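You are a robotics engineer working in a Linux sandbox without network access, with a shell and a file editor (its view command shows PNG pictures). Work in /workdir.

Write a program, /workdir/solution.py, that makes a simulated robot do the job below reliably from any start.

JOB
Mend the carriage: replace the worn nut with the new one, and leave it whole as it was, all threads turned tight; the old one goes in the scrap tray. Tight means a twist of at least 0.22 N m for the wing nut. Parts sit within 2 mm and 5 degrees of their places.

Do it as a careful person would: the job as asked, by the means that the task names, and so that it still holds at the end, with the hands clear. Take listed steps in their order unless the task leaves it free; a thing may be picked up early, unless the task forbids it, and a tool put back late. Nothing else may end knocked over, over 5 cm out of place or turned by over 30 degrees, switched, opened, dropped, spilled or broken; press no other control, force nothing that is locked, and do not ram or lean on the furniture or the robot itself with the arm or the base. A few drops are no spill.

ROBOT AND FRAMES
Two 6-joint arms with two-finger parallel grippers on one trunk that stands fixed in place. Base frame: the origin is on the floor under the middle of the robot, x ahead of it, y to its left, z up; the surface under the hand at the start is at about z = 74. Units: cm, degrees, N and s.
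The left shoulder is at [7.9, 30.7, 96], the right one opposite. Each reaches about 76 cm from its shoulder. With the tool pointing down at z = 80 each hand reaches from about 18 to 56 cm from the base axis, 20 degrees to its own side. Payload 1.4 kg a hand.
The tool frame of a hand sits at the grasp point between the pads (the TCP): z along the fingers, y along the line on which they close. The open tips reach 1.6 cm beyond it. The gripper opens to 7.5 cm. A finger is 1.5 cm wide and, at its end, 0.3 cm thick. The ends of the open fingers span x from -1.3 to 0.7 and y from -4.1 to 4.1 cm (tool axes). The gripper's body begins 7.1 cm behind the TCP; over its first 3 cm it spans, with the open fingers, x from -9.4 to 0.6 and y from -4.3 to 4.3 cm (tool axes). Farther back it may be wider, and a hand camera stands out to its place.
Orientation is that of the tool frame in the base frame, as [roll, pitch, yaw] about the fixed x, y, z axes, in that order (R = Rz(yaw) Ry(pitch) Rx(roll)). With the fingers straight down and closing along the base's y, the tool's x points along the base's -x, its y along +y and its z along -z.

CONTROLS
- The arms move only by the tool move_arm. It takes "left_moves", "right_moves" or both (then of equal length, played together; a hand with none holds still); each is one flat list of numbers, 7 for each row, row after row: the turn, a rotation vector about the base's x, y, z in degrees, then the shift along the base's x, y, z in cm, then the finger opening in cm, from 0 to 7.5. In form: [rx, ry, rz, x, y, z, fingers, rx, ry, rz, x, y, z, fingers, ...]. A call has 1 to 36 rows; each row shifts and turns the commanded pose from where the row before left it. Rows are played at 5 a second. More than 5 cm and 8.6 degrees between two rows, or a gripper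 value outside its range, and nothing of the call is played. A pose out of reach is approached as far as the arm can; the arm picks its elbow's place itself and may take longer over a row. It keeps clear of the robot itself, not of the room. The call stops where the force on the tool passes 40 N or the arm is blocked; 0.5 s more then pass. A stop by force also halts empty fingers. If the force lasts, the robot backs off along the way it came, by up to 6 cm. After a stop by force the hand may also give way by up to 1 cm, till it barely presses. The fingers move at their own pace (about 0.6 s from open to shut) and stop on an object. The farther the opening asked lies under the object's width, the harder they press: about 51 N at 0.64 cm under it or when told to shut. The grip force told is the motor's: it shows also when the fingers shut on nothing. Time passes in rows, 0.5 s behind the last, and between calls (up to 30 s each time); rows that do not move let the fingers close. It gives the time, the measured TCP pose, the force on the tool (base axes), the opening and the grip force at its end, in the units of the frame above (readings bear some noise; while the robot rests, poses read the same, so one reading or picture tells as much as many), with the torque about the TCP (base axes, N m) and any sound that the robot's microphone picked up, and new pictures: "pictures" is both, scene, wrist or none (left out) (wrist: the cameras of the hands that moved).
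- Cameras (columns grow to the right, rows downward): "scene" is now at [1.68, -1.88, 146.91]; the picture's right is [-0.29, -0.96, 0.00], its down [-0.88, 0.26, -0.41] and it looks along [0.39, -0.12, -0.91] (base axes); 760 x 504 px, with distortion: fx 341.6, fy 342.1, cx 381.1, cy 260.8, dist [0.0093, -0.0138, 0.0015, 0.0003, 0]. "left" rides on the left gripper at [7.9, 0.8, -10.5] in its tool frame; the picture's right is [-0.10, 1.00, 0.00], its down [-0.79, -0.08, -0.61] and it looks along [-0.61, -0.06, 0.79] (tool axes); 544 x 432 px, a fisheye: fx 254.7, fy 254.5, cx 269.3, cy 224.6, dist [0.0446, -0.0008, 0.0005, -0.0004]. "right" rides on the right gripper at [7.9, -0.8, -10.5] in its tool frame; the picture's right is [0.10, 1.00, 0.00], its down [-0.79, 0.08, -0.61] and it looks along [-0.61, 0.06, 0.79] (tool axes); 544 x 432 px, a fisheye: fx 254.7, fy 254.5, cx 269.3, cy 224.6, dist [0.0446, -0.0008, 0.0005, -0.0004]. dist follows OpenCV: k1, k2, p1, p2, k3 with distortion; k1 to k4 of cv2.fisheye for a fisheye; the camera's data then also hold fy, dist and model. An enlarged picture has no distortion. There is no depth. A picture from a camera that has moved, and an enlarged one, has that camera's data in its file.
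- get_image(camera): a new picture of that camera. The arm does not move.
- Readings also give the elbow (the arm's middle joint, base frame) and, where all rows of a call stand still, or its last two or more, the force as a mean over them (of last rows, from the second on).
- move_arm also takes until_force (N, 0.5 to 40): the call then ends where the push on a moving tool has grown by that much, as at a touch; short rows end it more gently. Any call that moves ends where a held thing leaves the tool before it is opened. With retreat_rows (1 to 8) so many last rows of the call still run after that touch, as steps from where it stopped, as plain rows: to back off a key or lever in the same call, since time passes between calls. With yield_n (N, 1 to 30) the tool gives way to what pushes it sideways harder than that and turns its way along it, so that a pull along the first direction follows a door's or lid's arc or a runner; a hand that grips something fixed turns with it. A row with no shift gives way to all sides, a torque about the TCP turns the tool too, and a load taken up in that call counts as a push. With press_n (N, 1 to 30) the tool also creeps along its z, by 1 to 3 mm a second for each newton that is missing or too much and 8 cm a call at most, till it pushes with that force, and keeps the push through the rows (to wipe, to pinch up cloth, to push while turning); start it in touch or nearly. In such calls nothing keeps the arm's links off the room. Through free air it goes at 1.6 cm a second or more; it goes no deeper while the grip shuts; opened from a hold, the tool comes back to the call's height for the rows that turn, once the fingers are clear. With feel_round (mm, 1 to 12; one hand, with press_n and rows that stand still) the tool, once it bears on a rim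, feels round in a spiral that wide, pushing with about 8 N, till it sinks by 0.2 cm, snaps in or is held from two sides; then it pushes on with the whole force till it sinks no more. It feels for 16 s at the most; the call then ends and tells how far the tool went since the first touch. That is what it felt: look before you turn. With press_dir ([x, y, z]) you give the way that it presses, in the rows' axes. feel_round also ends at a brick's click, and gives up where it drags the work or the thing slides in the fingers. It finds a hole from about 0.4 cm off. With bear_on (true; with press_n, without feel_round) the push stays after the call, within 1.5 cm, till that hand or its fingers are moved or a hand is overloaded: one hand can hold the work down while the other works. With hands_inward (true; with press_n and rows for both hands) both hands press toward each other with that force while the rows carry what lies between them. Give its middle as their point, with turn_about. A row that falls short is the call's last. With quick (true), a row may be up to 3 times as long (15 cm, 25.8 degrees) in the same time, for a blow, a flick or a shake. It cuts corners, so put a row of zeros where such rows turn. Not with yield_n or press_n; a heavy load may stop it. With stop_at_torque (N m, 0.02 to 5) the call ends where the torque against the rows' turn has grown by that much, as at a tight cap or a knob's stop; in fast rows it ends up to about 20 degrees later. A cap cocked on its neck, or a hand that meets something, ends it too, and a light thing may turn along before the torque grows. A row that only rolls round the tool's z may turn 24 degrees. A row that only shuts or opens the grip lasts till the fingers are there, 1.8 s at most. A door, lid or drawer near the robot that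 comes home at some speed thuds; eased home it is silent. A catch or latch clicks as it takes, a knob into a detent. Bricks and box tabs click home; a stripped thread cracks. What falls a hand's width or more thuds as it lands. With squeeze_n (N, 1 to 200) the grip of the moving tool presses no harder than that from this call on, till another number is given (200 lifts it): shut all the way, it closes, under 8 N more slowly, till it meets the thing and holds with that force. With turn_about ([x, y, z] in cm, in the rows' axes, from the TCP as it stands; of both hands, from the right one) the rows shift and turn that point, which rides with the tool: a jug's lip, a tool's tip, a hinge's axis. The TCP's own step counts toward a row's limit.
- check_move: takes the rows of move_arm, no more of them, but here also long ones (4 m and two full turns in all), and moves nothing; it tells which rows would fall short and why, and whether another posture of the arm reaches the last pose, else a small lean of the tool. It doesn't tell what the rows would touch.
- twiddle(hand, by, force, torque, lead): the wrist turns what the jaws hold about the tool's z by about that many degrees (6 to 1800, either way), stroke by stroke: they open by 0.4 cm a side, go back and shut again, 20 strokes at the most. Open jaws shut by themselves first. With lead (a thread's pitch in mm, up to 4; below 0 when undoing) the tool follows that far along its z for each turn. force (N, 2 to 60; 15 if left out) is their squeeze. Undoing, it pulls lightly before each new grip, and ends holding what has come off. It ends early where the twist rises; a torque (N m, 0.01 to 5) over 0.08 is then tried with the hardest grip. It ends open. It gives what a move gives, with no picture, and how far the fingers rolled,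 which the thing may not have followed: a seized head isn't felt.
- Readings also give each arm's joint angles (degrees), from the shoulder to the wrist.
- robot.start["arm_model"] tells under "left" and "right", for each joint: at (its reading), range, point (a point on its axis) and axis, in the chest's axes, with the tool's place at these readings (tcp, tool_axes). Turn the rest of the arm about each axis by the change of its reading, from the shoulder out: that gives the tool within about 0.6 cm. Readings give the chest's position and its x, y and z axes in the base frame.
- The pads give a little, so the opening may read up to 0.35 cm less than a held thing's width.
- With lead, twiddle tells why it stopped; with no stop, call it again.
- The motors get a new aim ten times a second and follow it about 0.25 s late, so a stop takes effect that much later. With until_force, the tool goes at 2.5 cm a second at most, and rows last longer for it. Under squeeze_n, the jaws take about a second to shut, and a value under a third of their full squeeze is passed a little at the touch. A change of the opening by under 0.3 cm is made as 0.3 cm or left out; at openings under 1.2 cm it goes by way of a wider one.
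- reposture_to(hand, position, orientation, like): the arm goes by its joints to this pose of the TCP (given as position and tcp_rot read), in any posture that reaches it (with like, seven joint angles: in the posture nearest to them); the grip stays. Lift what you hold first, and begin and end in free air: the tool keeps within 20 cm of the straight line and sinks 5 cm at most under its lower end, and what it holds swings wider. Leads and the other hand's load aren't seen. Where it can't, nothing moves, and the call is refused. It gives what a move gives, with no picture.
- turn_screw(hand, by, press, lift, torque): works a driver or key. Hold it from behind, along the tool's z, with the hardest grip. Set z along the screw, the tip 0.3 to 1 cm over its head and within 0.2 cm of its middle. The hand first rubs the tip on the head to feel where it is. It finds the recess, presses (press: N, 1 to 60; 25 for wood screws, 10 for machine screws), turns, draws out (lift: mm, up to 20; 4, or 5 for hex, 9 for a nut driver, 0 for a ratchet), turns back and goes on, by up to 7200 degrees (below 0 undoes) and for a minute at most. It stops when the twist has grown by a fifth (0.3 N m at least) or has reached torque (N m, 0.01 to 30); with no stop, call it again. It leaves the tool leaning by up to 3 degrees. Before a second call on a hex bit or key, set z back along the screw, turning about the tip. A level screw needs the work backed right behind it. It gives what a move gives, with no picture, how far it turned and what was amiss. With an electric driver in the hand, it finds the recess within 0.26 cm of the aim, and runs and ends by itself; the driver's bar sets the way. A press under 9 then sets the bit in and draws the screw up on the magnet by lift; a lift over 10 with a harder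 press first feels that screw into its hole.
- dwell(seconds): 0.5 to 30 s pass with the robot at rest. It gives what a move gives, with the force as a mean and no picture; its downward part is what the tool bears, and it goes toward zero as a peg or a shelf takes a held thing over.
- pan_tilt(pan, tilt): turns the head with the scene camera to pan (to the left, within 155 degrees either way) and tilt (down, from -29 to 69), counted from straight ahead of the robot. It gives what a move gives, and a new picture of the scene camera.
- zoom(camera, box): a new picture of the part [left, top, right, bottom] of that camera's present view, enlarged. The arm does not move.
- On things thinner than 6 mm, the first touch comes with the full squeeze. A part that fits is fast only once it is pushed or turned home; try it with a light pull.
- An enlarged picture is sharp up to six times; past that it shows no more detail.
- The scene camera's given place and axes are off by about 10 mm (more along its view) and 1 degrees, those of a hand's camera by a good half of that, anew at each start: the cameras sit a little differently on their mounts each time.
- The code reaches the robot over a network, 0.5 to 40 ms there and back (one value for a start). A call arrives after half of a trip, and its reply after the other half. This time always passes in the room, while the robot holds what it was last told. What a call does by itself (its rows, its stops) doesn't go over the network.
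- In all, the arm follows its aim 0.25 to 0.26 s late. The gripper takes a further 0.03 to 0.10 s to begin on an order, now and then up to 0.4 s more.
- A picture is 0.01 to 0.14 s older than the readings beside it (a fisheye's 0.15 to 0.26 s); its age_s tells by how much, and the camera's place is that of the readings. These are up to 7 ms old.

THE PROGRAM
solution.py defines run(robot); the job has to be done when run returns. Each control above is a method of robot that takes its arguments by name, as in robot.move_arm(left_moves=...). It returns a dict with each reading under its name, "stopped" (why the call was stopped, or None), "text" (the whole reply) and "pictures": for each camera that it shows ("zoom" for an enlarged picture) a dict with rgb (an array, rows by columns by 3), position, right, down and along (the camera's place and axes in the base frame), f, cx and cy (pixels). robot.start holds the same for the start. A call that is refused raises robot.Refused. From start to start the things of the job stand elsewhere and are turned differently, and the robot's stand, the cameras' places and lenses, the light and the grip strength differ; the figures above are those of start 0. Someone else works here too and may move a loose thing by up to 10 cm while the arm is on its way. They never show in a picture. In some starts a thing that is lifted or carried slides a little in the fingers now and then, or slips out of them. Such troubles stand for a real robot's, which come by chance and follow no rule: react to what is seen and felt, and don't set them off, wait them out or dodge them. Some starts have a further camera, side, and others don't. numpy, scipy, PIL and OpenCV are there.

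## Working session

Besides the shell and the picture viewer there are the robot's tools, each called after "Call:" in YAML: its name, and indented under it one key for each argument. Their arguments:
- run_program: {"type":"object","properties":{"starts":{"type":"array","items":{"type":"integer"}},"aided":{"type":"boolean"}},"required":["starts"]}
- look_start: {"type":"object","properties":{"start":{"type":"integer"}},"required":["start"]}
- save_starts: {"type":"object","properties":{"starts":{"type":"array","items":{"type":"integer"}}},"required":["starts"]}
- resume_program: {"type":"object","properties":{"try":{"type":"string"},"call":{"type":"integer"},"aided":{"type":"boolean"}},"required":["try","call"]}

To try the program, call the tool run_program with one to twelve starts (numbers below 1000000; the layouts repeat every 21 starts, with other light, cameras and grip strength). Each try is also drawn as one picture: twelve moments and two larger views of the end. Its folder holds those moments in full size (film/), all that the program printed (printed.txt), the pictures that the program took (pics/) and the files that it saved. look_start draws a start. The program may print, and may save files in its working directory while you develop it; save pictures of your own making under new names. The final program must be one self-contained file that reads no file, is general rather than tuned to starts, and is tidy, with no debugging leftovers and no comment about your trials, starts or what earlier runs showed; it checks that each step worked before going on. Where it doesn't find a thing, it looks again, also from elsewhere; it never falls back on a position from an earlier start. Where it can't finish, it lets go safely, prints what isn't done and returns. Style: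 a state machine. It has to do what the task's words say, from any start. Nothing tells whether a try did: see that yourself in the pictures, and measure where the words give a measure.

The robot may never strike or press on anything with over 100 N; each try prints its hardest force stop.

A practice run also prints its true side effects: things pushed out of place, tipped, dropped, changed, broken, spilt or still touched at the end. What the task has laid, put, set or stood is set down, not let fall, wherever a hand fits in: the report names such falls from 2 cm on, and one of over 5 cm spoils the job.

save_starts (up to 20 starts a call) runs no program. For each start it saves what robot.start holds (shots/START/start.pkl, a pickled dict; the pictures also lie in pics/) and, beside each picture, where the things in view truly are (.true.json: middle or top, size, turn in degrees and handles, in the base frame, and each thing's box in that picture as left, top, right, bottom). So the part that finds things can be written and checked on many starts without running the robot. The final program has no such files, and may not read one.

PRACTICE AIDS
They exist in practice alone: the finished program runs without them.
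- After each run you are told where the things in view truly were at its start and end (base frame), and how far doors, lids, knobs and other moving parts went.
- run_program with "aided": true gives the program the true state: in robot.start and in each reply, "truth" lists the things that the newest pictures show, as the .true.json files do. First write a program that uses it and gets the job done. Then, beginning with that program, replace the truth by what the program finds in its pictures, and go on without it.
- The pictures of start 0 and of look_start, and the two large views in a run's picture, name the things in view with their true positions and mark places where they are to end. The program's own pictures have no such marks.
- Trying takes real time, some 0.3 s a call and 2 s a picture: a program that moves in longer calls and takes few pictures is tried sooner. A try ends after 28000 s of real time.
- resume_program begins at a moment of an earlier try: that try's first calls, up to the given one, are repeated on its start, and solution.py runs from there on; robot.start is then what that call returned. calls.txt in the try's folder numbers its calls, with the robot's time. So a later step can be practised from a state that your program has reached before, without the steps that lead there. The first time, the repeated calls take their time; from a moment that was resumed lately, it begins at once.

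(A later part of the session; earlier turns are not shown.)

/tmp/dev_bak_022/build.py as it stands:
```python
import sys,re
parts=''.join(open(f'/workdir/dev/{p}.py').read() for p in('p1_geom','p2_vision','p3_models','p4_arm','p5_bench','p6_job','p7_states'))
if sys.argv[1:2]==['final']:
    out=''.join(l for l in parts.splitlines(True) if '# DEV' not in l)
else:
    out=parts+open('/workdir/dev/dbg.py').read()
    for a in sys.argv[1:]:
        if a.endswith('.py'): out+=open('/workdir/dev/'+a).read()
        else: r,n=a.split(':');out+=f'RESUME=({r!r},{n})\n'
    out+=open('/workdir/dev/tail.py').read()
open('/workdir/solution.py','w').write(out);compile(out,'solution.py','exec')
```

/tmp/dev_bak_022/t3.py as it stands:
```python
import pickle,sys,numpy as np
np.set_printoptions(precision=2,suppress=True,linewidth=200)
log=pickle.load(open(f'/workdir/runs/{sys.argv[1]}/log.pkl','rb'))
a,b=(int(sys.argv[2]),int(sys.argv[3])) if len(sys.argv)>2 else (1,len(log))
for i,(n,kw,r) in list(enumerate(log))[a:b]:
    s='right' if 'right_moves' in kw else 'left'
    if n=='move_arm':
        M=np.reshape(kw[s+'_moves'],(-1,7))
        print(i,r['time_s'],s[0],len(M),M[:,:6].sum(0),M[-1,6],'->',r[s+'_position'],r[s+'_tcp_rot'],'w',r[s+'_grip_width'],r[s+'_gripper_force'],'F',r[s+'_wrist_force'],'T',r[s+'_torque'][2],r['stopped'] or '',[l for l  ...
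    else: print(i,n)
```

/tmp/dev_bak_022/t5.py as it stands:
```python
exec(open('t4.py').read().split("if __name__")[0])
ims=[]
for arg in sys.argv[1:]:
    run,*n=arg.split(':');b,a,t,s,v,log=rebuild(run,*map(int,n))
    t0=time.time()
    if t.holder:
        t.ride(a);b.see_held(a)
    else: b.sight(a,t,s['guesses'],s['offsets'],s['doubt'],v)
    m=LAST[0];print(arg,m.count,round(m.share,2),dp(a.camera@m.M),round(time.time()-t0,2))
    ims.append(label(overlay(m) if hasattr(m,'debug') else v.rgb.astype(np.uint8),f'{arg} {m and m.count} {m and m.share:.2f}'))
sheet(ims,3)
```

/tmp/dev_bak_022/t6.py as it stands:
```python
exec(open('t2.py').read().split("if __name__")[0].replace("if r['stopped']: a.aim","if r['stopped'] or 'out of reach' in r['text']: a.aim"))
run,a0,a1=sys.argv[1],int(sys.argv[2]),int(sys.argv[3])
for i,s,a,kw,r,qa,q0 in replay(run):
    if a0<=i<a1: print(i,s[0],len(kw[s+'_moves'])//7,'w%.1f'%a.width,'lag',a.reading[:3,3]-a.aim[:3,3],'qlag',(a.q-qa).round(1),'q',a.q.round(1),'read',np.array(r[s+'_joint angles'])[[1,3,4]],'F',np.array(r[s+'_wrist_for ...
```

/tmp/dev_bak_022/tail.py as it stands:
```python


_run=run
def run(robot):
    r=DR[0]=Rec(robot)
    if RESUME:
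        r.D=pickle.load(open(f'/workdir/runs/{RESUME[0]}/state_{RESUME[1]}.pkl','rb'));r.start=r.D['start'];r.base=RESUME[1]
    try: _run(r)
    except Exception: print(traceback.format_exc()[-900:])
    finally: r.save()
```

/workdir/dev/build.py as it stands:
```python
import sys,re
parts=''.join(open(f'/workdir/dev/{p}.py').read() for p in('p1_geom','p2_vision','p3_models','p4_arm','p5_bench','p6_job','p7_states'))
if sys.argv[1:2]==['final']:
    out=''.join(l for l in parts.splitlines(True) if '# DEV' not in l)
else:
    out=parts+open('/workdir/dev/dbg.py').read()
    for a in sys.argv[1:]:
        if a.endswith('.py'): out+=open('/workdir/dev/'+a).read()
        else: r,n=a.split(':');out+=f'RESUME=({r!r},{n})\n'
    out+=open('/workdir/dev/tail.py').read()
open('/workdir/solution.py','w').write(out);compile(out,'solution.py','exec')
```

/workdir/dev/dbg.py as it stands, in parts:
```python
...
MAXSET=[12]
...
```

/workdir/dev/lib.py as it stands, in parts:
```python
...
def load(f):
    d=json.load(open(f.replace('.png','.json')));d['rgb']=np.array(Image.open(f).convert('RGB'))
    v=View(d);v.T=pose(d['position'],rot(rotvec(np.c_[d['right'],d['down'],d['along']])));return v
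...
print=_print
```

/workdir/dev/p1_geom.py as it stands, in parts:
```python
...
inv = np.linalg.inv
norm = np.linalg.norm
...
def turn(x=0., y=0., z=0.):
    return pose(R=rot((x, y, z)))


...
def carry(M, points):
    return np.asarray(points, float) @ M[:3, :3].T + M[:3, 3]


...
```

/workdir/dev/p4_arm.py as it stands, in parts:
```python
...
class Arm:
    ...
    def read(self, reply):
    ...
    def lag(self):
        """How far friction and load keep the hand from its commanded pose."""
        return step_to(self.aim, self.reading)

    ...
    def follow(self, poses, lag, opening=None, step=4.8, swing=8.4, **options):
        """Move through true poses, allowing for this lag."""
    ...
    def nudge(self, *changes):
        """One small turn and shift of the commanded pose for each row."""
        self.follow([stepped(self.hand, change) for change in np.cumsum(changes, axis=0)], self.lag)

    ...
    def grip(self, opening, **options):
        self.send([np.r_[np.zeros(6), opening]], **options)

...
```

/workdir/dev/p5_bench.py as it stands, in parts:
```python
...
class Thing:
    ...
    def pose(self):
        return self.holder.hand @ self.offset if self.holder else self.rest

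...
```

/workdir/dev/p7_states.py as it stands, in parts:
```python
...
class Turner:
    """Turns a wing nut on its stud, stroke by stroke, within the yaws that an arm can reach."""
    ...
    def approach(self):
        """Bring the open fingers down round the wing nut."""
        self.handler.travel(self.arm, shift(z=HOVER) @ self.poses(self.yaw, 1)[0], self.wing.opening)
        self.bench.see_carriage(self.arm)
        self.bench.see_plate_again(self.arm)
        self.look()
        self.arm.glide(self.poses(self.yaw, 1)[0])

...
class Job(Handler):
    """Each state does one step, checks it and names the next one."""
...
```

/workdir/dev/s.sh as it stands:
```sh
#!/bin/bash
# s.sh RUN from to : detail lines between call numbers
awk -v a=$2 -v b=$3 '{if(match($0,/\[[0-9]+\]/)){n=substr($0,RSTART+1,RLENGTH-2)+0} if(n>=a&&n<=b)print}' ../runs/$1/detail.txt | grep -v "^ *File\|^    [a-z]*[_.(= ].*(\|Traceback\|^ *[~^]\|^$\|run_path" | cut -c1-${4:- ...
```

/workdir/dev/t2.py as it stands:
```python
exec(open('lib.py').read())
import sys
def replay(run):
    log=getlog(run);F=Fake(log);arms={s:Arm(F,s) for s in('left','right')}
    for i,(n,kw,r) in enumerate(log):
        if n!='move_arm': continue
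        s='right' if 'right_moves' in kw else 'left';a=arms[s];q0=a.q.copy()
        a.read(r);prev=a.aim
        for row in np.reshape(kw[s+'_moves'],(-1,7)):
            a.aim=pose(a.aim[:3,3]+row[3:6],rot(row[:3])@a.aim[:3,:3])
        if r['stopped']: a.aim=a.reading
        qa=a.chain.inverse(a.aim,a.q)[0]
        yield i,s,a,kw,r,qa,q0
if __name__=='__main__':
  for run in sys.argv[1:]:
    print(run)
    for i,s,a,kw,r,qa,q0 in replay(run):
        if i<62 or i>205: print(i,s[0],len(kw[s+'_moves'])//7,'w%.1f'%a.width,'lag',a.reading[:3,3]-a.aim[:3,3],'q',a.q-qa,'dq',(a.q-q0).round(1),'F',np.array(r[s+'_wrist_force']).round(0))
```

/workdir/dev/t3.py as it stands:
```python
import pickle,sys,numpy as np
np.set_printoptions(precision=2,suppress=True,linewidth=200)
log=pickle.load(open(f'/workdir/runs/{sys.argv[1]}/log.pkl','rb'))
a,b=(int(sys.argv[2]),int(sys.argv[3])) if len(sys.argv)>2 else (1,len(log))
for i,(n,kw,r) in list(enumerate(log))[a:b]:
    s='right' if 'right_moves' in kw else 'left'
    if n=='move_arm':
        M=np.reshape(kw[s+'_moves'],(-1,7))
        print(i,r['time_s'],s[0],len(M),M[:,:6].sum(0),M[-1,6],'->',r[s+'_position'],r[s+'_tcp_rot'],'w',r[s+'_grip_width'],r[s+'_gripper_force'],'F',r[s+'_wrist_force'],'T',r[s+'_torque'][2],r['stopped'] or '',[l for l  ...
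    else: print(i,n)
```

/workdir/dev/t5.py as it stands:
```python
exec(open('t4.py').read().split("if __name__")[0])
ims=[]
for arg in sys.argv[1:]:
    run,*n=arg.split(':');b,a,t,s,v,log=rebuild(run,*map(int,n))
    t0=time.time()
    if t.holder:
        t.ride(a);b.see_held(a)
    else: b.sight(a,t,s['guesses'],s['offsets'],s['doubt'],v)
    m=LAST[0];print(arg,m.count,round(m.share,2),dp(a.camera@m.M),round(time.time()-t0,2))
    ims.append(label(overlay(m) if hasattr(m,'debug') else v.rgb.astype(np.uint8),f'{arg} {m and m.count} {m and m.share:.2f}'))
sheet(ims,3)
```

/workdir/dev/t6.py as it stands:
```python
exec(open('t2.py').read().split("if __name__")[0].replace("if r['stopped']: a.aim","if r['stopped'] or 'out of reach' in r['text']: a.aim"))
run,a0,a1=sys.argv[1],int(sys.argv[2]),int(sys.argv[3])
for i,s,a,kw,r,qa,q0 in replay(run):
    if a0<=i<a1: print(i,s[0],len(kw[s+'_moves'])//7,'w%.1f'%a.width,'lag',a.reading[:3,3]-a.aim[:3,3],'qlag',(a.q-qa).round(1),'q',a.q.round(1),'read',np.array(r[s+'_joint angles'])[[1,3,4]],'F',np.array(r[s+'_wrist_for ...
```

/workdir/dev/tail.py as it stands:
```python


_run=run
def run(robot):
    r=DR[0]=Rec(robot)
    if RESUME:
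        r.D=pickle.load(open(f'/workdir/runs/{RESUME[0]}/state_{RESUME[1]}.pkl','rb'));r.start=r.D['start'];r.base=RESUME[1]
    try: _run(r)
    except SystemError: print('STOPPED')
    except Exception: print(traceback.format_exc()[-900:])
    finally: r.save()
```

View /workdir/pics/m.png

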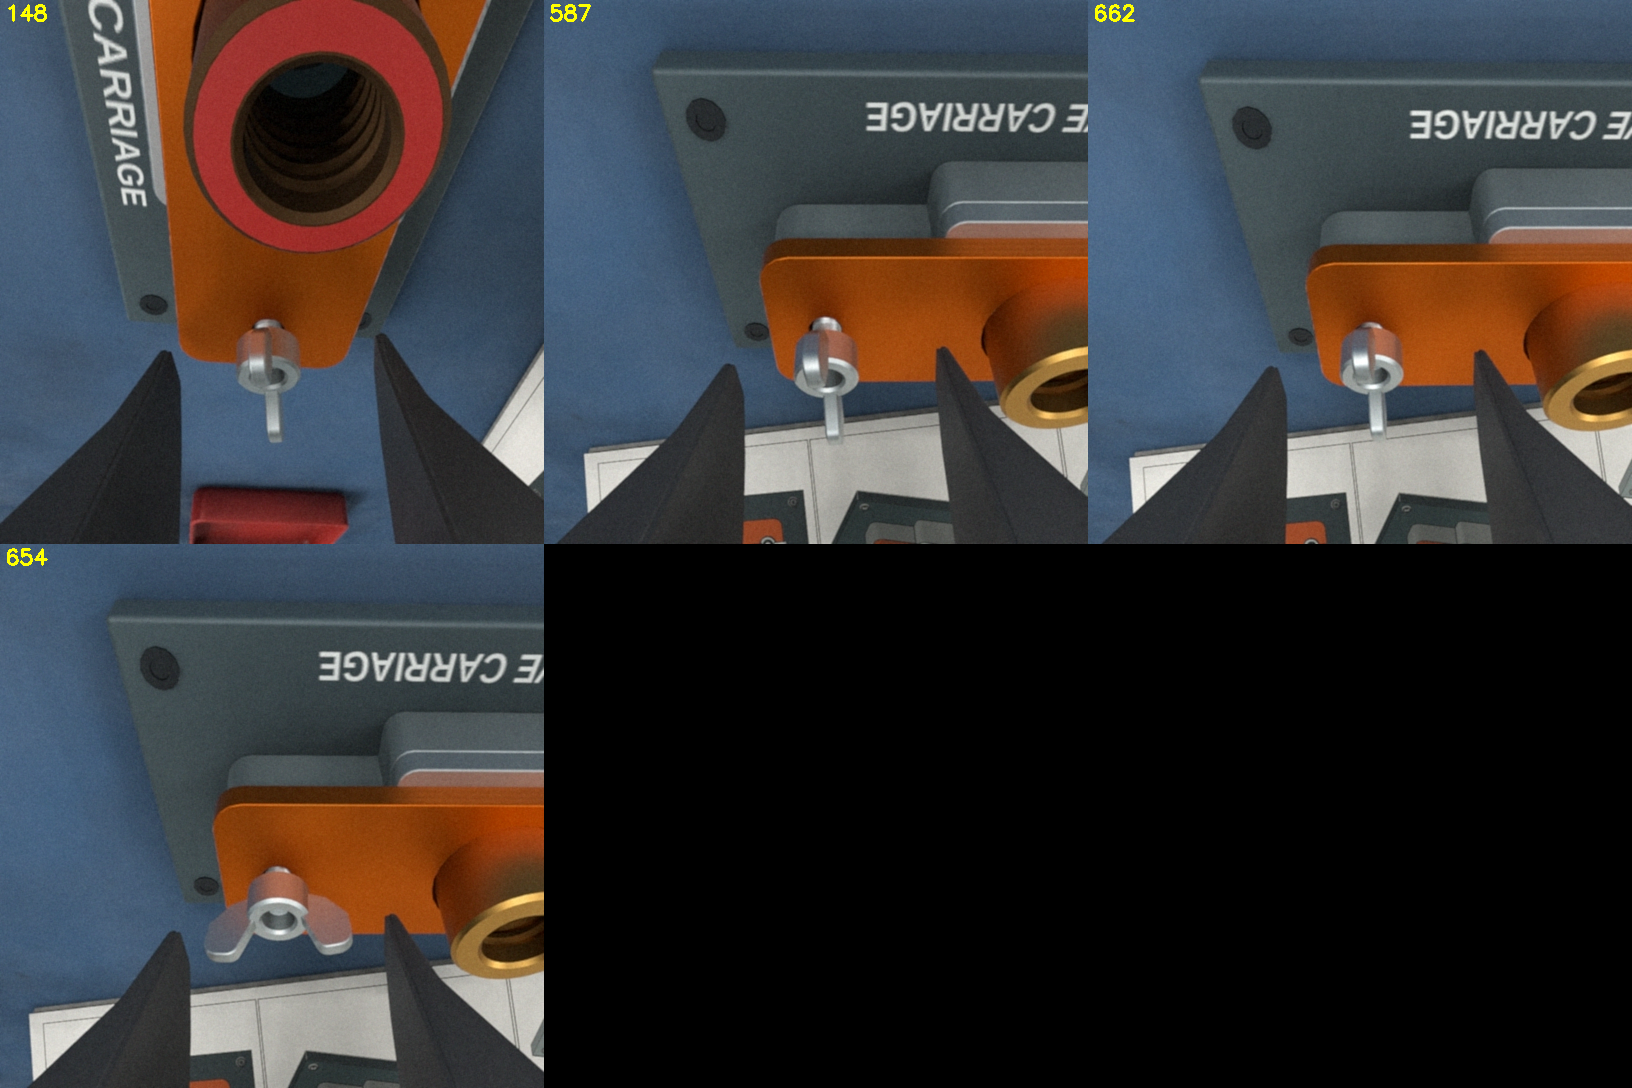

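```bash
cd /workdir/dev; ./s.sh 028_start11 415 441 200; python3 t3.py 028_start11 426 462 | cut -c1-150; python3 t6.py 028_start11 428 448
```

```text
  [415] r worn nut 31 0.74 [  2.94 -36.16   0.68] h-45.2 t0.6 held, slid [ 0.62  0.19 -0.    0.    0.07 -0.02] [([56.5, -19.3, 76.5], -122.0, 1)]
  [418] r worn nut 56 0.93 [  3.18 -36.11   0.47] h-45.2 t0.1  [([56.5, -19.3, 76.4], -122.0, 0)]
STATE seat_new_nut call 418 t 598.7 cpu 32
PLAN new nut (3.38, 'left', 12, 45, '[52.25 17.61 77.2 ] h0.8 t0.0')
  [423] l carriage 127 1.00 off [ 0.67  0.17  0.05  0.08  0.24 -0.41]
  [424] l new nut 102 0.95 [-19.21   3.65   0.05] h62.8 t0.4  [([34.2, 20.6, 76.0], 153.0, 0)]
  [426] l new nut 102 0.94 [-19.16   3.67   0.02] h62.5 t0.2  [([34.2, 20.6, 76.0], 153.0, 0)]
  [432] l new nut 68 0.96 [-19.49   3.82   0.67] h60.2 t0.6 held, slid [-0.24 -0.44 -2.27  0.03 -0.01  0.07] [([33.9, 20.8, 76.6], 150.0, 1)]
  [437] l new nut 63 0.89 [-0.16 -0.04  4.99] h0.2 t0.6 held, slid [-0.05  0.1   0.03 -0.01 -0.    0.01] [([53.4, 17.0, 80.8], 90.0, 1)]
  [437] INSERT new nut [ 0.53  0.3   0.2  -0.16 -0.04  1.79] lag [-0.5   0.02 -0.56] F [-8.0, 1.3, -2.7] [([53.4, 17.0, 80.8], 90.0, 1)]
  [439] l carriage 94 0.38 off [ 0.7   1.26 -0.06 -0.15  0.15 -0.85]
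  [440] l carriage 263 1.00 off [ 0.75  1.8  -0.1  -1.11  0.16 -0.86]
  [441] l new nut 64 0.90 [0.95 0.2  5.52] h0.3 t4.2 held, slid [ 0.02  0.   -0.02 -0.    0.    0.  ] [([53.9, 17.3, 80.3], 90.0, 6)]
  [441] INSERT new nut [3.31 2.58 0.33 0.95 0.2  2.32] lag [-0.28  0.13 -0.63] F [5.4, -1.1, -1.6] [([53.9, 17.3, 80.3], 90.0, 6)]
426 zoom
427 611.9 l 4 [ 0.02  0.01 -0.04  0.14 -0.03 -0.41] 5.2 -> [33.93, 20.65, 77.15] [178.3, 9.3, -134.6] w 5.15 0.1 F [-1.9, 0.3, 0.4] T 0.03  []
428 613.2 l 4 [-0.03 -0.04 -0.05  0.08 -0.02  0.1 ] 5.2 -> [34.04, 20.6, 77.23] [178.4, 9.3, -134.6] w 5.15 0.1 F [-0.9, -0.1, 0.1] T -0.01  []
429 614.7 l 1 [0. 0. 0. 0. 0. 0.] 0.0 -> [34.07, 20.63, 77.24] [178.4, 9.4, -134.6] w 3.5 53.1 F [-0.4, 0.0, -0.3] T -0.01  []
430 615.8 l 3 [-0.   -0.   -0.    0.01 -0.    0.6 ] 0.0 -> [33.8, 20.74, 77.29] [177.7, 9.1, -134.6] w 3.46 52.9 F [1.4, -1.9, -5.0] T 0.03  []
431 616.9 l 3 [-0.17 -0.42 -0.07  0.17 -0.07  0.56] 0.0 -> [33.74, 20.75, 77.86] [177.7, 9.0, -134.7] w 3.46 52.7 F [-1.6, 0.0, -1.9] T 0.02  []
432 zoom
433 618.3 l 4 [-0.   -0.   -0.    0.01 -0.    0.75] 0.0 -> [33.73, 20.72, 78.55] [177.6, 8.9, -134.8] w 3.46 53.3 F [-0.2, -0.4, -3.4] T -0.02  []
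434 622.4 l 18 [ -2.41  -1.14 -60.25  19.57  -3.26   3.87] 0.0 -> [53.22, 17.35, 82.16] [-178.8, 8.6, 165.5] w 3.46 52.7 F [-8.0, 1.3, -2.7] T 0.05  [
435 zoom
436 zoom
437 zoom
438 624.2 l 4 [ 3.9   4.29 -0.27  0.25 -0.   -0.23] 0.0 -> [53.69, 17.46, 81.86] [179.1, 3.6, 165.2] w 3.46 53.5 F [5.4, -1.1, -1.6] T 0.0  []
439 zoom
440 zoom
441 zoom
442 626.2 l 4 [ 0.83  1.   -0.24 -0.86 -0.06 -0.96] 0.0 -> [53.38, 17.4, 81.4] [178.6, 4.2, 164.8] w 3.46 52.4 F [7.1, -1.2, -2.3] T -0.03  []
443 627.6 l 4 [ 0.53  1.    0.03 -0.52 -0.02 -0.43] 0.0 -> [53.21, 17.39, 81.38] [178.4, 3.8, 164.9] w 3.46 53.5 F [-0.1, 0.9, -0.4] T -0.02  []
444 628.9 l 4 [ 0.31  1.   -0.04 -0.38 -0.01 -0.4 ] 0.0 -> [53.16, 17.34, 81.38] [177.8, 3.6, 164.5] w 3.46 53.1 F [0.1, 0.8, -0.2] T 0.04  []
445 630.2 l 4 [-0.13  1.    0.23 -0.33  0.03 -0.39] 0.0 -> [53.11, 17.36, 81.34] [177.8, 3.4, 164.5] w 3.46 52.9 F [-5.9, 2.1, 1.5] T 0.0  []
446 631.5 l 4 [-0.17  0.99  0.23 -0.29  0.01 -0.34] 0.0 -> [53.11, 17.35, 81.38] [178.0, 3.5, 164.8] w 3.46 53.0 F [4.0, -0.3, 4.3] T 0.02  []
447 zoom
448 zoom
449 zoom
450 633.4 l 3 [-0.32  0.23 -0.14  0.13 -0.12 -0.3 ] 0.0 -> [53.16, 17.31, 81.35] [178.2, 3.0, 164.8] w 3.46 53.1 F [0.9, 0.0, 3.5] T 0.03  []
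451 634.5 l 3 [-0.13 -0.09 -0.14  0.1  -0.09 -0.3 ] 0.0 -> [53.19, 17.3, 81.34] [178.2, 2.9, 164.8] w 3.46 53.4 F [-6.4, 2.4, 4.3] T 0.01  []
452 635.6 l 3 [-0.01 -0.15 -0.09  0.08 -0.08 -0.3 ] 0.0 -> [53.22, 17.26, 81.35] [178.2, 3.1, 164.9] w 3.46 53.0 F [1.4, 0.7, 6.5] T 0.03  []
453 zoom
454 zoom
455 637.1 l 3 [ 0.   -0.   -0.    0.15 -0.15 -0.1 ] 0.0 -> [53.24, 17.23, 81.31] [178.2, 2.9, 164.9] w 3.46 52.8 F [1.5, 0.3, 5.5] T 0.0  []
456 638.4 l 3 [ 0.   -0.   -0.    0.15 -0.15 -0.1 ] 0.0 -> [53.29, 17.2, 81.28] [178.2, 2.6, 164.9] w 3.46 53.6 F [-3.9, 2.8, 7.0] T -0.01  []
457 639.5 l 3 [-0.05 -0.18 -0.01  0.1  -0.13 -0.11] 0.0 -> [53.35, 17.18, 81.31] [178.2, 2.4, 164.9] w 3.46 53.3 F [1.8, 0.9, 7.1] T -0.01  []
458 640.7 l 3 [-0.1  -0.38 -0.01  0.04 -0.12 -0.13] 0.0 -> [53.27, 17.18, 81.24] [178.2, 2.8, 164.8] w 3.46 53.1 F [-6.1, 3.4, 7.1] T -0.05  []
459 641.9 l 3 [-0.01 -0.04 -0.    0.14 -0.14 -0.1 ] 0.0 -> [53.35, 17.11, 81.29] [178.1, 2.5, 164.7] w 3.46 53.1 F [1.5, 2.3, 8.2] T -0.02  []
460 643.0 l 3 [-0.09 -0.35 -0.01  0.05 -0.12 -0.12] 0.0 -> [53.36, 17.1, 81.27] [178.1, 2.7, 164.7] w 3.46 53.0 F [-0.4, 2.3, 6.6] T -0.02  []
461 644.1 l 3 [-0.07 -0.25 -0.01  0.08 -0.13 -0.12] 0.0 -> [53.39, 17.07, 81.27] [178.0, 2.7, 164.7] w 3.46 53.5 F [-0.7, 2.4, 7.1] T -0.03  []
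428 l 4 w5.2 lag [ 0.08 -0.06  0.29] qlag [-0.1 -0.2 -0.5  0.9 -0.3 -0.2] q [ 16.1  24.6 125.6  26.8  98.9  61.4] read [ 24.6 125.6  26.7] F [-1. -0.  0.]  
429 l 1 w3.5 lag [ 0.11 -0.03  0.3 ] qlag [-0.1 -0.3 -0.5  0.9 -0.2 -0.2] q [ 16.1  24.5 125.6  26.8  99.   61.4] read [ 24.6 125.6  26.8] F [-0.  0. -0.]  
430 l 3 w3.5 lag [-0.17  0.08 -0.25] qlag [-0.1  0.7 -0.3  0.4 -0.1 -0.1] q [ 16.1  24.5 125.5  27.6  99.1  61.5] read [ 24.5 125.6  27.6] F [ 1. -2. -5.]  
431 l 3 w3.5 lag [-0.4   0.16 -0.24] qlag [-0.2  0.7 -0.2  0.9 -0.2 -0.2] q [ 16.   23.5 125.3  28.9  99.   61.3] read [ 23.5 125.3  28.9] F [-2.  0. -2.]  
433 l 4 w3.5 lag [-0.42  0.13 -0.3 ] qlag [-0.1  0.8 -0.3  0.9 -0.2 -0.2] q [ 16.1  22.5 124.7  30.6  99.   61.3] read [ 22.5 124.7  30.7] F [-0. -0. -3.]  
434 l 18 w3.5 lag [-0.5   0.02 -0.56] qlag [ 0.2  1.  -0.6  1.2  0.3  0. ] q [14.6 59.  51.7 60.7 88.8  0.1] read [59.  51.7 60.7] F [-8.  1. -3.]  
438 l 4 w3.5 lag [-0.28  0.13 -0.63] qlag [-0.2  2.3 -3.   2.2 -0.3 -0. ] q [15.  71.6 28.1 76.7 90.9  0.2] read [71.6 28.2 76.6] F [ 5. -1. -2.]  
442 l 4 w3.5 lag [ 0.27  0.13 -0.13] qlag [-0.3  0.6 -0.9  0.  -0.4 -0.3] q [15.3 67.9 36.5 71.4 91.4  0.1] read [67.8 36.5 71.5] F [ 7. -1. -2.]  
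443 l 4 w3.5 lag [0.62 0.13 0.28] qlag [-0.5  0.7 -2.2  0.5 -0.4 -0.4] q [15.5 67.9 36.5 71.8 91.6  0.4] read [67.6 37.  71.5] F [-0.  1. -0.]  
444 l 4 w3.5 lag [0.95 0.1  0.68] qlag [-0.3  0.5 -2.7  0.4  0.1 -0.6] q [15.7 68.2 36.  72.2 92.2  0.2] read [68.1 36.2 72.2] F [ 0.  1. -0.]  
445 l 4 w3.5 lag [1.24 0.09 1.03] qlag [-0.3  0.2 -3.1  0.3  0.5 -0.8] q [15.7 68.3 35.8 72.5 92.2  0.2] read [68.2 36.1 72.3] F [-6.  2.  2.]  
446 l 4 w3.5 lag [1.53 0.07 1.41] qlag [-0.2 -0.6 -2.5 -0.5  0.8 -0.7] q [15.7 68.1 36.1 72.3 92.   0.5] read [68.  36.3 72.2] F [ 4. -0.  4.]  
```

```bash
cd /workdir/dev; cat > t8.py <<'E'
exec(open('lib.py').read())
import sys
log=pickle.load(open('../runs/028_start11/log.pkl','rb'))
for i in range(434,450):
    n,kw,r=log[i]
    if n=='zoom': p=r['pictures']['zoom'];print(i,n,p['position'],p.get('age_s'),r.get('left_position'),r.get('time_s'))
    else: print(i,n,r['left_position'],r['time_s'])
print(log[439][2].keys(),log[439][2]['text'][:600])
# over all runs: movement of the camera between the end of a move and the zooms after it
import glob
for run in sorted(glob.glob('../runs/028_*')):
    log=pickle.load(open(run+'/log.pkl','rb'));D=[];last={}
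    M={}
    for s in('left','right'):
        p=log[0][2]['pictures'][s];r=log[0][2];a,b,c=r[s+'_tcp_rot'];H=pose(r[s+'_position'])@turn(z=c)@turn(y=b)@turn(x=a);M[s]=carry(inv(H),p['position'])
    for i,(n,kw,r) in enumerate(log):
        if n=='move_arm':
            for s in('left','right'):
                a,b,c=r[s+'_tcp_rot'];last[s]=carry(pose(r[s+'_position'])@turn(z=c)@turn(y=b)@turn(x=a),M[s])
        if n=='zoom': D.append((norm(np.array(r['pictures']['zoom']['position'])-last[kw['camera']]),i))
    d=np.array(D);print(run,len(d),np.percentile(d[:,0],[50,90,99,100]),[(round(a,2),int(b)) for a,b in sorted(D)[-5:]])
E
python3 t8.py
```

```text
434 move_arm [53.22, 17.35, 82.16] 622.4
435 zoom [44.29 20.71 91.29] 0.207 None None
436 zoom [44.3  20.71 91.3 ] 0.234 None None
437 zoom [44.3  20.71 91.31] 0.214 None None
438 move_arm [53.69, 17.46, 81.86] 624.2
439 zoom [45.49 20.29 91.77] 0.236 None None
440 zoom [45.57 20.25 91.74] 0.213 None None
441 zoom [45.57 20.25 91.72] 0.216 None None
442 move_arm [53.38, 17.4, 81.4] 626.2
443 move_arm [53.21, 17.39, 81.38] 627.6
444 move_arm [53.16, 17.34, 81.38] 628.9
445 move_arm [53.11, 17.36, 81.34] 630.2
446 move_arm [53.11, 17.35, 81.38] 631.5
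447 zoom [44.89 20.01 91.35] 0.217 None None
448 zoom [44.88 20.   91.34] 0.224 None None
449 zoom [44.88 20.   91.34] 0.215 None None
dict_keys(['stopped', 'text', '1.00 times; it has an f, cx and cy of its own', 'truth', 'pictures']) 1.00 times; it has an f, cx and cy of its own
../runs/028_start10 194 [0.07 0.13 0.15 0.19] [(np.float64(0.14), 638), (np.float64(0.15), 78), (np.float64(0.15), 101), (np.float64(0.16), 164), (np.float64(0.19), 55)]
../runs/028_start11 135 [0.08 0.15 0.19 0.19] [(np.float64(0.17), 251), (np.float64(0.18), 301), (np.float64(0.19), 350), (np.float64(0.19), 338), (np.float64(0.19), 339)]
../runs/028_start17 182 [0.07 0.17 0.2  0.22] [(np.float64(0.19), 332), (np.float64(0.19), 284), (np.float64(0.19), 381), (np.float64(0.2), 380), (np.float64(0.22), 324)]
../runs/028_start18 190 [0.09 0.16 0.18 0.2 ] [(np.float64(0.17), 198), (np.float64(0.17), 93), (np.float64(0.18), 358), (np.float64(0.19), 58), (np.float64(0.2), 87)]
../runs/028_start4 183 [0.09 0.17 0.23 0.25] [(np.float64(0.2), 62), (np.float64(0.22), 98), (np.float64(0.23), 54), (np.float64(0.24), 63), (np.float64(0.25), 114)]
../runs/028_start6 188 [0.08 0.16 0.19 0.2 ] [(np.float64(0.18), 86), (np.float64(0.19), 205), (np.float64(0.19), 65), (np.float64(0.19), 71), (np.float64(0.2), 91)]
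../runs/028_start8 190 [0.06 0.19 0.23 0.26] [(np.float64(0.22), 186), (np.float64(0.22), 193), (np.float64(0.23), 205), (np.float64(0.23), 219), (np.float64(0.26), 164)]
../runs/028_start9 184 [0.07 0.17 0.21 0.21] [(np.float64(0.2), 57), (np.float64(0.2), 502), (np.float64(0.21), 688), (np.float64(0.21), 672), (np.float64(0.21), 183)]
```

```bash
cd /workdir/dev; python3 t5.py 028_start11:436 028_start11:439 028_start11:440 028_start11:447 028_start11:448; ./s.sh 028_start11 433 437; grep -n "43[3-9]\]" ../runs/028_start11/detail.txt | cut -c1-150; cat t4.py
```

```text
028_start11:436 249 1.0 [52.21 17.61 74.02] h0.9 t0.1 0.04
028_start11:439 94 0.38 [52.1  17.75 73.15] h0.8 t1.4 0.07
028_start11:440 263 1.0 [51.14 17.75 73.14] h0.7 t2.0 0.18
028_start11:447 119 0.5 [52.72 17.52 74.09] h1.9 t2.0 0.07
028_start11:448 218 1.0 [53.03 17.33 74.82] h0.8 t1.6 0.23
  [437] l new nut 63 0.89 [-0.16 -0.04  4.99] h0.2 t0.6 held, slid [-0.05  0.1   0.03 -0.01 -0.    0.01] [([53.4, 17.0, 80.8], 90.0, 1)]
  [437] INSERT new nut [ 0.53  0.3   0.2  -0.16 -0.04  1.79] lag [-0.5   0.02 -0.56] F [-8.0, 1.3, -2.7] [([53.4, 17.0, 80.8], 90.0, 1)]
149:  [437] l new nut 63 0.89 [-0.16 -0.04  4.99] h0.2 t0.6 held, slid [-0.05  0.1   0.03 -0.01 -0.    0.01] [([53.4, 17.0, 80.8], 90.0, 1)]
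150:  [437] INSERT new nut [ 0.53  0.3   0.2  -0.16 -0.04  1.79] lag [-0.5   0.02 -0.56] F [-8.0, 1.3, -2.7] [([53.4, 17.0, 80.8], 90.0, 1)]
151:  [439] l carriage 94 0.38 off [ 0.7   1.26 -0.06 -0.15  0.15 -0.85]
# t4.py RUN:n[:k] ...  redo sightings offline with the current code and show overlays
exec(open('lib.py').read())
import sys
LOGS={}
def rebuild(run,n,k=-1):
    if run not in LOGS: LOGS[run]=(getlog(run),pickle.load(open(f'/workdir/runs/{run}/sights.pkl','rb')))
    log,S=LOGS[run];s=[s for s in S if s['n']==n][k]
    a=Arm(Fake(log),s['side']);a.hand,a.mount,a.width=s['hand'],s['mount'],s['width']
    b=Bench();setshape(b,s['bare'])
    for t,p in zip(b.things,s['poses']):
        if p is not None: t.lay(p)
    t=b.things[s['thing']]
    if s['held']: t.holder,t.offset,a.load=a,inv(a.hand)@t.rest,t
    v=View(pic(log[n][2]['pictures']['zoom']));a.zoom=lambda *x:v
    return b,a,t,s,v,log
LAST=[None]
def dsight(bench,arm,thing,guesses,offsets,doubt,view,best): LAST[0]=best
def label(im,text): cv2.putText(im,text,(5,20),0,.6,(255,255,0),2);return im
if __name__=='__main__':
    ims=[]
    for arg in sys.argv[1:]:
        run,*n=arg.split(':');b,a,t,s,v,log=rebuild(run,*map(int,n))
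        b.sight(a,t,s['guesses'],s['offsets'],s['doubt'],v);m=LAST[0]
        ims.append(label(overlay(m) if hasattr(m,'debug') else v.rgb.astype(np.uint8),f'{arg} {m and m.count} {m and m.share:.2f}'))
    sheet(ims,3)
```

View /workdir/pics/m.png

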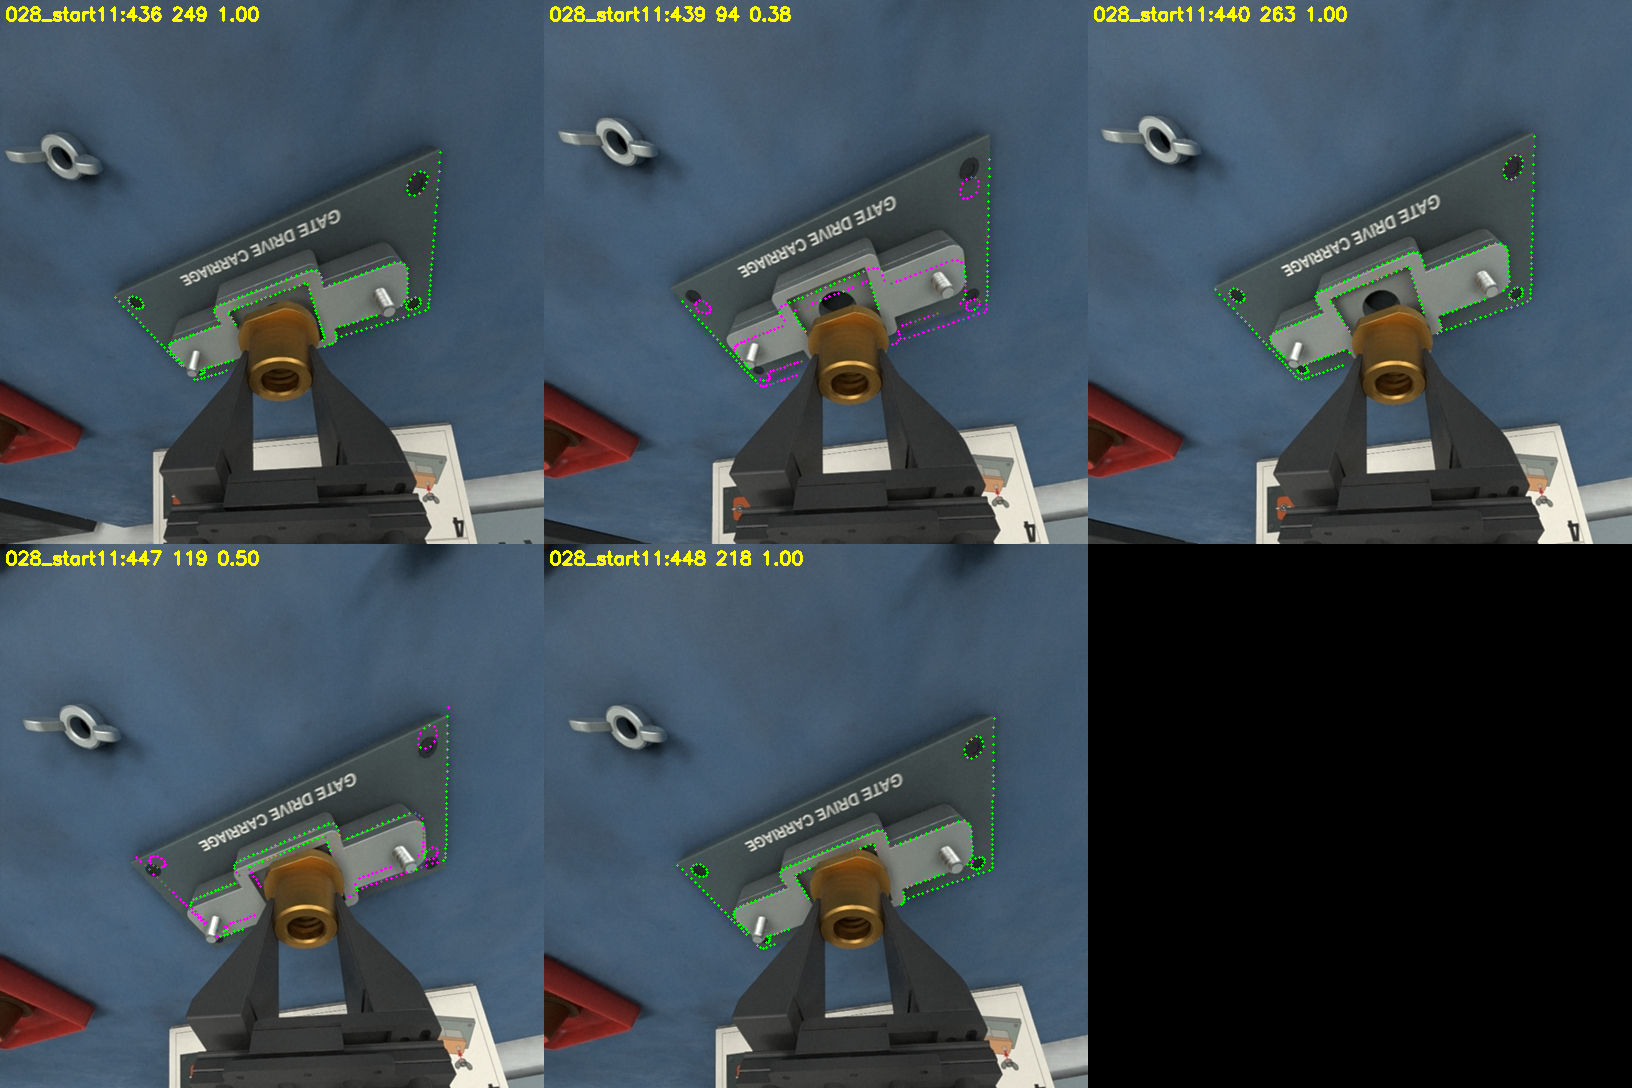

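```bash
cd /workdir/dev; cat > x3.py <<'E'
MAXSET[0]=1
def _exp(self):
    bench=self.bench;wing=bench.wings[0]
    t=Turner(self,wing);arm=t.arm
    def show(s,n=4):
        P=[arm.hand[:3,3].copy()];Q=[arm.q.copy()]
        for _ in range(n):
            arm.read(arm.robot.dwell(seconds=.5));P.append(arm.hand[:3,3].copy());Q.append(arm.q.copy())
        print(s,DR[0].n,'at',P[0]-P0[0],'then dz',np.array([p[2]-P[0][2] for p in P[1:]]),'dx',np.array([p[0]-P[0][0] for p in P[1:]]),'lag',arm.lag[3:],'q2',np.array([q[1]-Q[0][1] for q in Q[1:]]))
    t.approach()
    P0=[arm.hand[:3,3].copy()]
    for rep in range(2):
        for yaw in (-80,8):
            poses=t.poses(yaw,14);arm.follow(poses+poses[-1:],arm.lasting_lag,swing=17,quick=True)
            P0=[poses[-1][:3,3]];show(f'swing {yaw}')
            for k in range(3):
                miss=arm.miss(poses[-1]);arm.nudge(*[np.clip(miss*[.7,.7,.7,.8,.8,1],-1,1)/4]*4);show(f'  nudge {miss[3:]}',2)
            arm.grip(4.4);show('  grip',1);arm.grip(5.4);show('  open',1)
    return 'done'
Job.put_on_wing_nuts=_exp
E
python3 build.py x3.py 028_start17:572
```

```text
(no output)
```

Call:
resume_program:
  try: "028_start17"
  call: 572
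  aided: true

```text
start 17: the program ran to its end; ended at 868 s after 80 calls; force stops 0; side effects: none; picture: runs/029_start17/film.png
truly, at the start (base frame, cm): new nut middle [53.1, 32.8, 76.0], turned 135.0 degrees; keeper plate middle [53.5, 12.0, 78.4], turned -90.0 degrees; wing nut middle [53.5, 18.4, 79.9], turned -90.0 degrees; wing nut middle [53.5, 5.6, 79.9], turned -90.0 degrees; worn nut middle [53.5, 12.0, 79.2], turned -90.0 degrees; scrap tray top [56.0, -24.0, 74.4], turned -93.0 degrees; scrap tray middle [56.0, -24.0, 75.4], turned -93.0 degrees
truly, at the end (base frame, cm): new nut middle [53.5, 12.0, 79.2], turned 90.0 degrees; keeper plate middle [53.5, 11.9, 78.4], turned -90.0 degrees; wing nut middle [41.3, 18.4, 75.1], turned -107.0 degrees; wing nut middle [53.5, 5.6, 80.6], turned -121.0 degrees; worn nut middle [56.4, -24.3, 76.4], turned -128.0 degrees; scrap tray top [56.0, -24.0, 74.4], turned -93.0 degrees; leaflet middle [74.1, 12.5, 87.3], turned -78.0 degrees; scrap tray middle [56.0, -24.0, 75.4], turned -93.0 degrees
-0.13 -0.13]
  nudge [0.   0.02 0.02] 19 at [-0.01 -0.02 -0.05] then dz [0. 0.] dx [0. 0.] lag [ 0.26 -0.09  0.76] q2 [0. 0.]
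  nudge [0.01 0.02 0.05] 22 at [-0.02  0.01 -0.05] then dz [-0. -0.] dx [0.03 0.03] lag [ 0.27 -0.09  0.71] q2 [0.18 0.16]
  grip 24 at [-0.08  0.05 -0.17] then dz [0.] dx [0.01] lag [ 0.2  -0.05  0.59] q2 [-0.09]
  open 26 at [-0.02  0.01  0.04] then dz [-0.] dx [0.01] lag [ 0.26 -0.08  0.79] q2 [0.04]
swing 8 31 at [ 0.29 -0.08  0.06] then dz [0.04 0.04 0.04 0.04] dx [0.02 0.02 0.02 0.02] lag [ 0.33 -0.07  0.87] q2 [-0.09 -0.09 -0.09 -0.09]
  nudge [-0.31  0.07 -0.1 ] 34 at [-0.06  0.11 -0.37] then dz [-0.07 -0.07] dx [-0.01 -0.01] lag [0.2  0.05 0.42] q2 [-0.01 -0.01]
  nudge [ 0.07 -0.11  0.44] 37 at [-0.05  0.07 -0.03] then dz [-0.01  0.  ] dx [-0. -0.] lag [0.16 0.1  0.39] q2 [-0.01  0.  ]
  nudge [ 0.05 -0.07  0.03] 40 at [ 0.09 -0.01  0.23] then dz [-0. -0.] dx [0. 0.] lag [0.26 0.06 0.62] q2 [0.02 0.02]
  grip 42 at [ 0.11 -0.06  0.17] then dz [0.] dx [0.] lag [0.28 0.02 0.56] q2 [0.]
  open 44 at [ 0.05 -0.04  0.22] then dz [-0.01] dx [0.] lag [0.22 0.04 0.6 ] q2 [0.]
swing -80 49 at [ 0.22 -0.15  0.15] then dz [0. 0. 0. 0.] dx [-0. -0.  0.  0.] lag [ 0.22 -0.13  0.75] q2 [-0.02 -0.02 -0.06 -0.06]
  nudge [-0.22  0.13 -0.15] 52 at [ 0.02  0.01 -0.07] then dz [0.02 0.02] dx [-0.    0.01] lag [ 0.21 -0.1   0.7 ] q2 [-0.01  0.04]
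  nudge [-0.03 -0.01  0.05] 55 at [ 0.02 -0.01 -0.05] then dz [0.   0.01] dx [ 0. -0.] lag [ 0.22 -0.11  0.66] q2 [ 0. -0.]
  nudge [-0.02  0.01  0.04] 58 at [-0.02  0.06 -0.2 ] then dz [0. 0.] dx [0. 0.] lag [ 0.2  -0.05  0.46] q2 [0. 0.]
  grip 60 at [-0.05  0.07 -0.19] then dz [-0.] dx [0.01] lag [ 0.18 -0.04  0.47] q2 [-0.06]
  open 62 at [ 0.05 -0.01  0.17] then dz [0.] dx [0.] lag [ 0.27 -0.12  0.83] q2 [0.]
swing 8 67 at [ 0.4  -0.03  0.27] then dz [-0.01 -0.01 -0.02 -0.02] dx [ 0.    0.   -0.01 -0.01] lag [ 0.41 -0.04  1.08] q2 [ 0.    0.   -0.02 -0.02]
  nudge [-0.39  0.03 -0.25] 70 at [-0.09  0.12 -0.67] then dz [-0.11 -0.11] dx [-0.03 -0.03] lag [0.22 0.1  0.29] q2 [0.06 0.06]
  nudge [ 0.12 -0.12  0.78] 73 at [-0.07 -0.03  0.14] then dz [-0.02 -0.02] dx [0.01 0.01] lag [0.19 0.08 0.41] q2 [0.09 0.09]
  nudge [ 0.06 -0.01 -0.12] 76 at [-0.01 -0.08  0.1 ] then dz [-0.09 -0.09] dx [0.01 0.01] lag [0.19 0.06 0.42] q2 [0.04 0.04]
  grip 78 at [-0.02 -0.01  0.04] then dz [0.] dx [0.] lag [0.17 0.07 0.45] q2 [0.]
  open 80 at [-0.   -0.03  0.04] then dz [0.] dx [0.] lag [0.19 0.05 0.45] q2 [0.]
```

```bash
cd /workdir/dev; ./s.sh 028_start9 312 345 200; cat ../runs/028_start9/calls.txt | sed -n 320,330p | cut -c1-150; python3 t5.py 028_start9:324 028_start9:325 028_start9:326 028_start9:327 2>&1 | tail -5
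```

```text
  [314] l worn nut 43 0.91 [-18.37 -14.29   1.47] h-23.2 t0.7 held, slid [ 0.34 -0.36 -0.66 -0.07  0.06 -0.01] [([35.8, 2.3, 77.2], -116.0, 1)]
  [319] l worn nut 43 1.00 [-18.4  -14.58   0.19] h-22.1 t0.2 held, slid [ 0.19  0.27  0.29 -0.03  0.02  0.01] [([35.8, 1.9, 76.0], -116.0, 0)]
  [322] l worn nut 62 1.00 [-18.37 -14.76   0.2 ] h-22.1 t0.7  [([35.8, 1.9, 76.0], -115.0, 0)]
PLAN worn nut (2.71, 'right', 12, 45, '[ 58.5  -22.01  74.4 ] h-58.2 t0.0')
  [327] r worn nut 4 0.07 [-19.49 -15.67  -0.02] h-30.0 t0.1  [([35.8, 1.9, 76.0], -115.0, 0)]
scrap_worn_nut: the worn nut is not where it was
  TB look < pick < fetch < scrap_worn_nut < run
  at call 327
  [330] carriage: nothing
  [331] carriage: nothing
STATE scrap_worn_nut call 331 t 530.7 cpu 21
  [333] r carriage 85 1.00 off [ 0.12  0.62 -0.54  0.33 -0.09  0.55]
  [335] r worn nut 58 1.00 [-17.73 -15.07   0.16] h-1.7 t0.2  [([35.8, 1.9, 76.0], -115.0, 0)]
PLAN worn nut (2.75, 'right', 12, 38, '[ 58.5  -22.01  74.4 ] h-22.8 t0.0')
  [337] r worn nut 59 0.98 [-17.65 -15.    -0.13] h-1.1 t0.5  [([35.8, 1.9, 76.0], -115.0, 0)]
  [339] r worn nut 62 1.00 [-17.72 -15.03   0.09] h-1.0 t0.4  [([35.8, 1.9, 76.0], -115.0, 0)]
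320 514.3 s move_arm
321 516.5 s move_arm
322 516.5 s zoom
323 518.7 s move_arm
324 522.3 s move_arm
325 525.8 s move_arm
326 527.6 s move_arm
327 527.6 s zoom
328 528.5 s move_arm
329 530.7 s move_arm
330 530.7 s zoom
  File "/workdir/dev/t5.py", line 4, in <module>
    run,*n=arg.split(':');b,a,t,s,v,log=rebuild(run,*map(int,n))
                                        ~~~~~~~^^^^^^^^^^^^^^^^^
  File "<string>", line 7, in rebuild
IndexError: list index out of range
```

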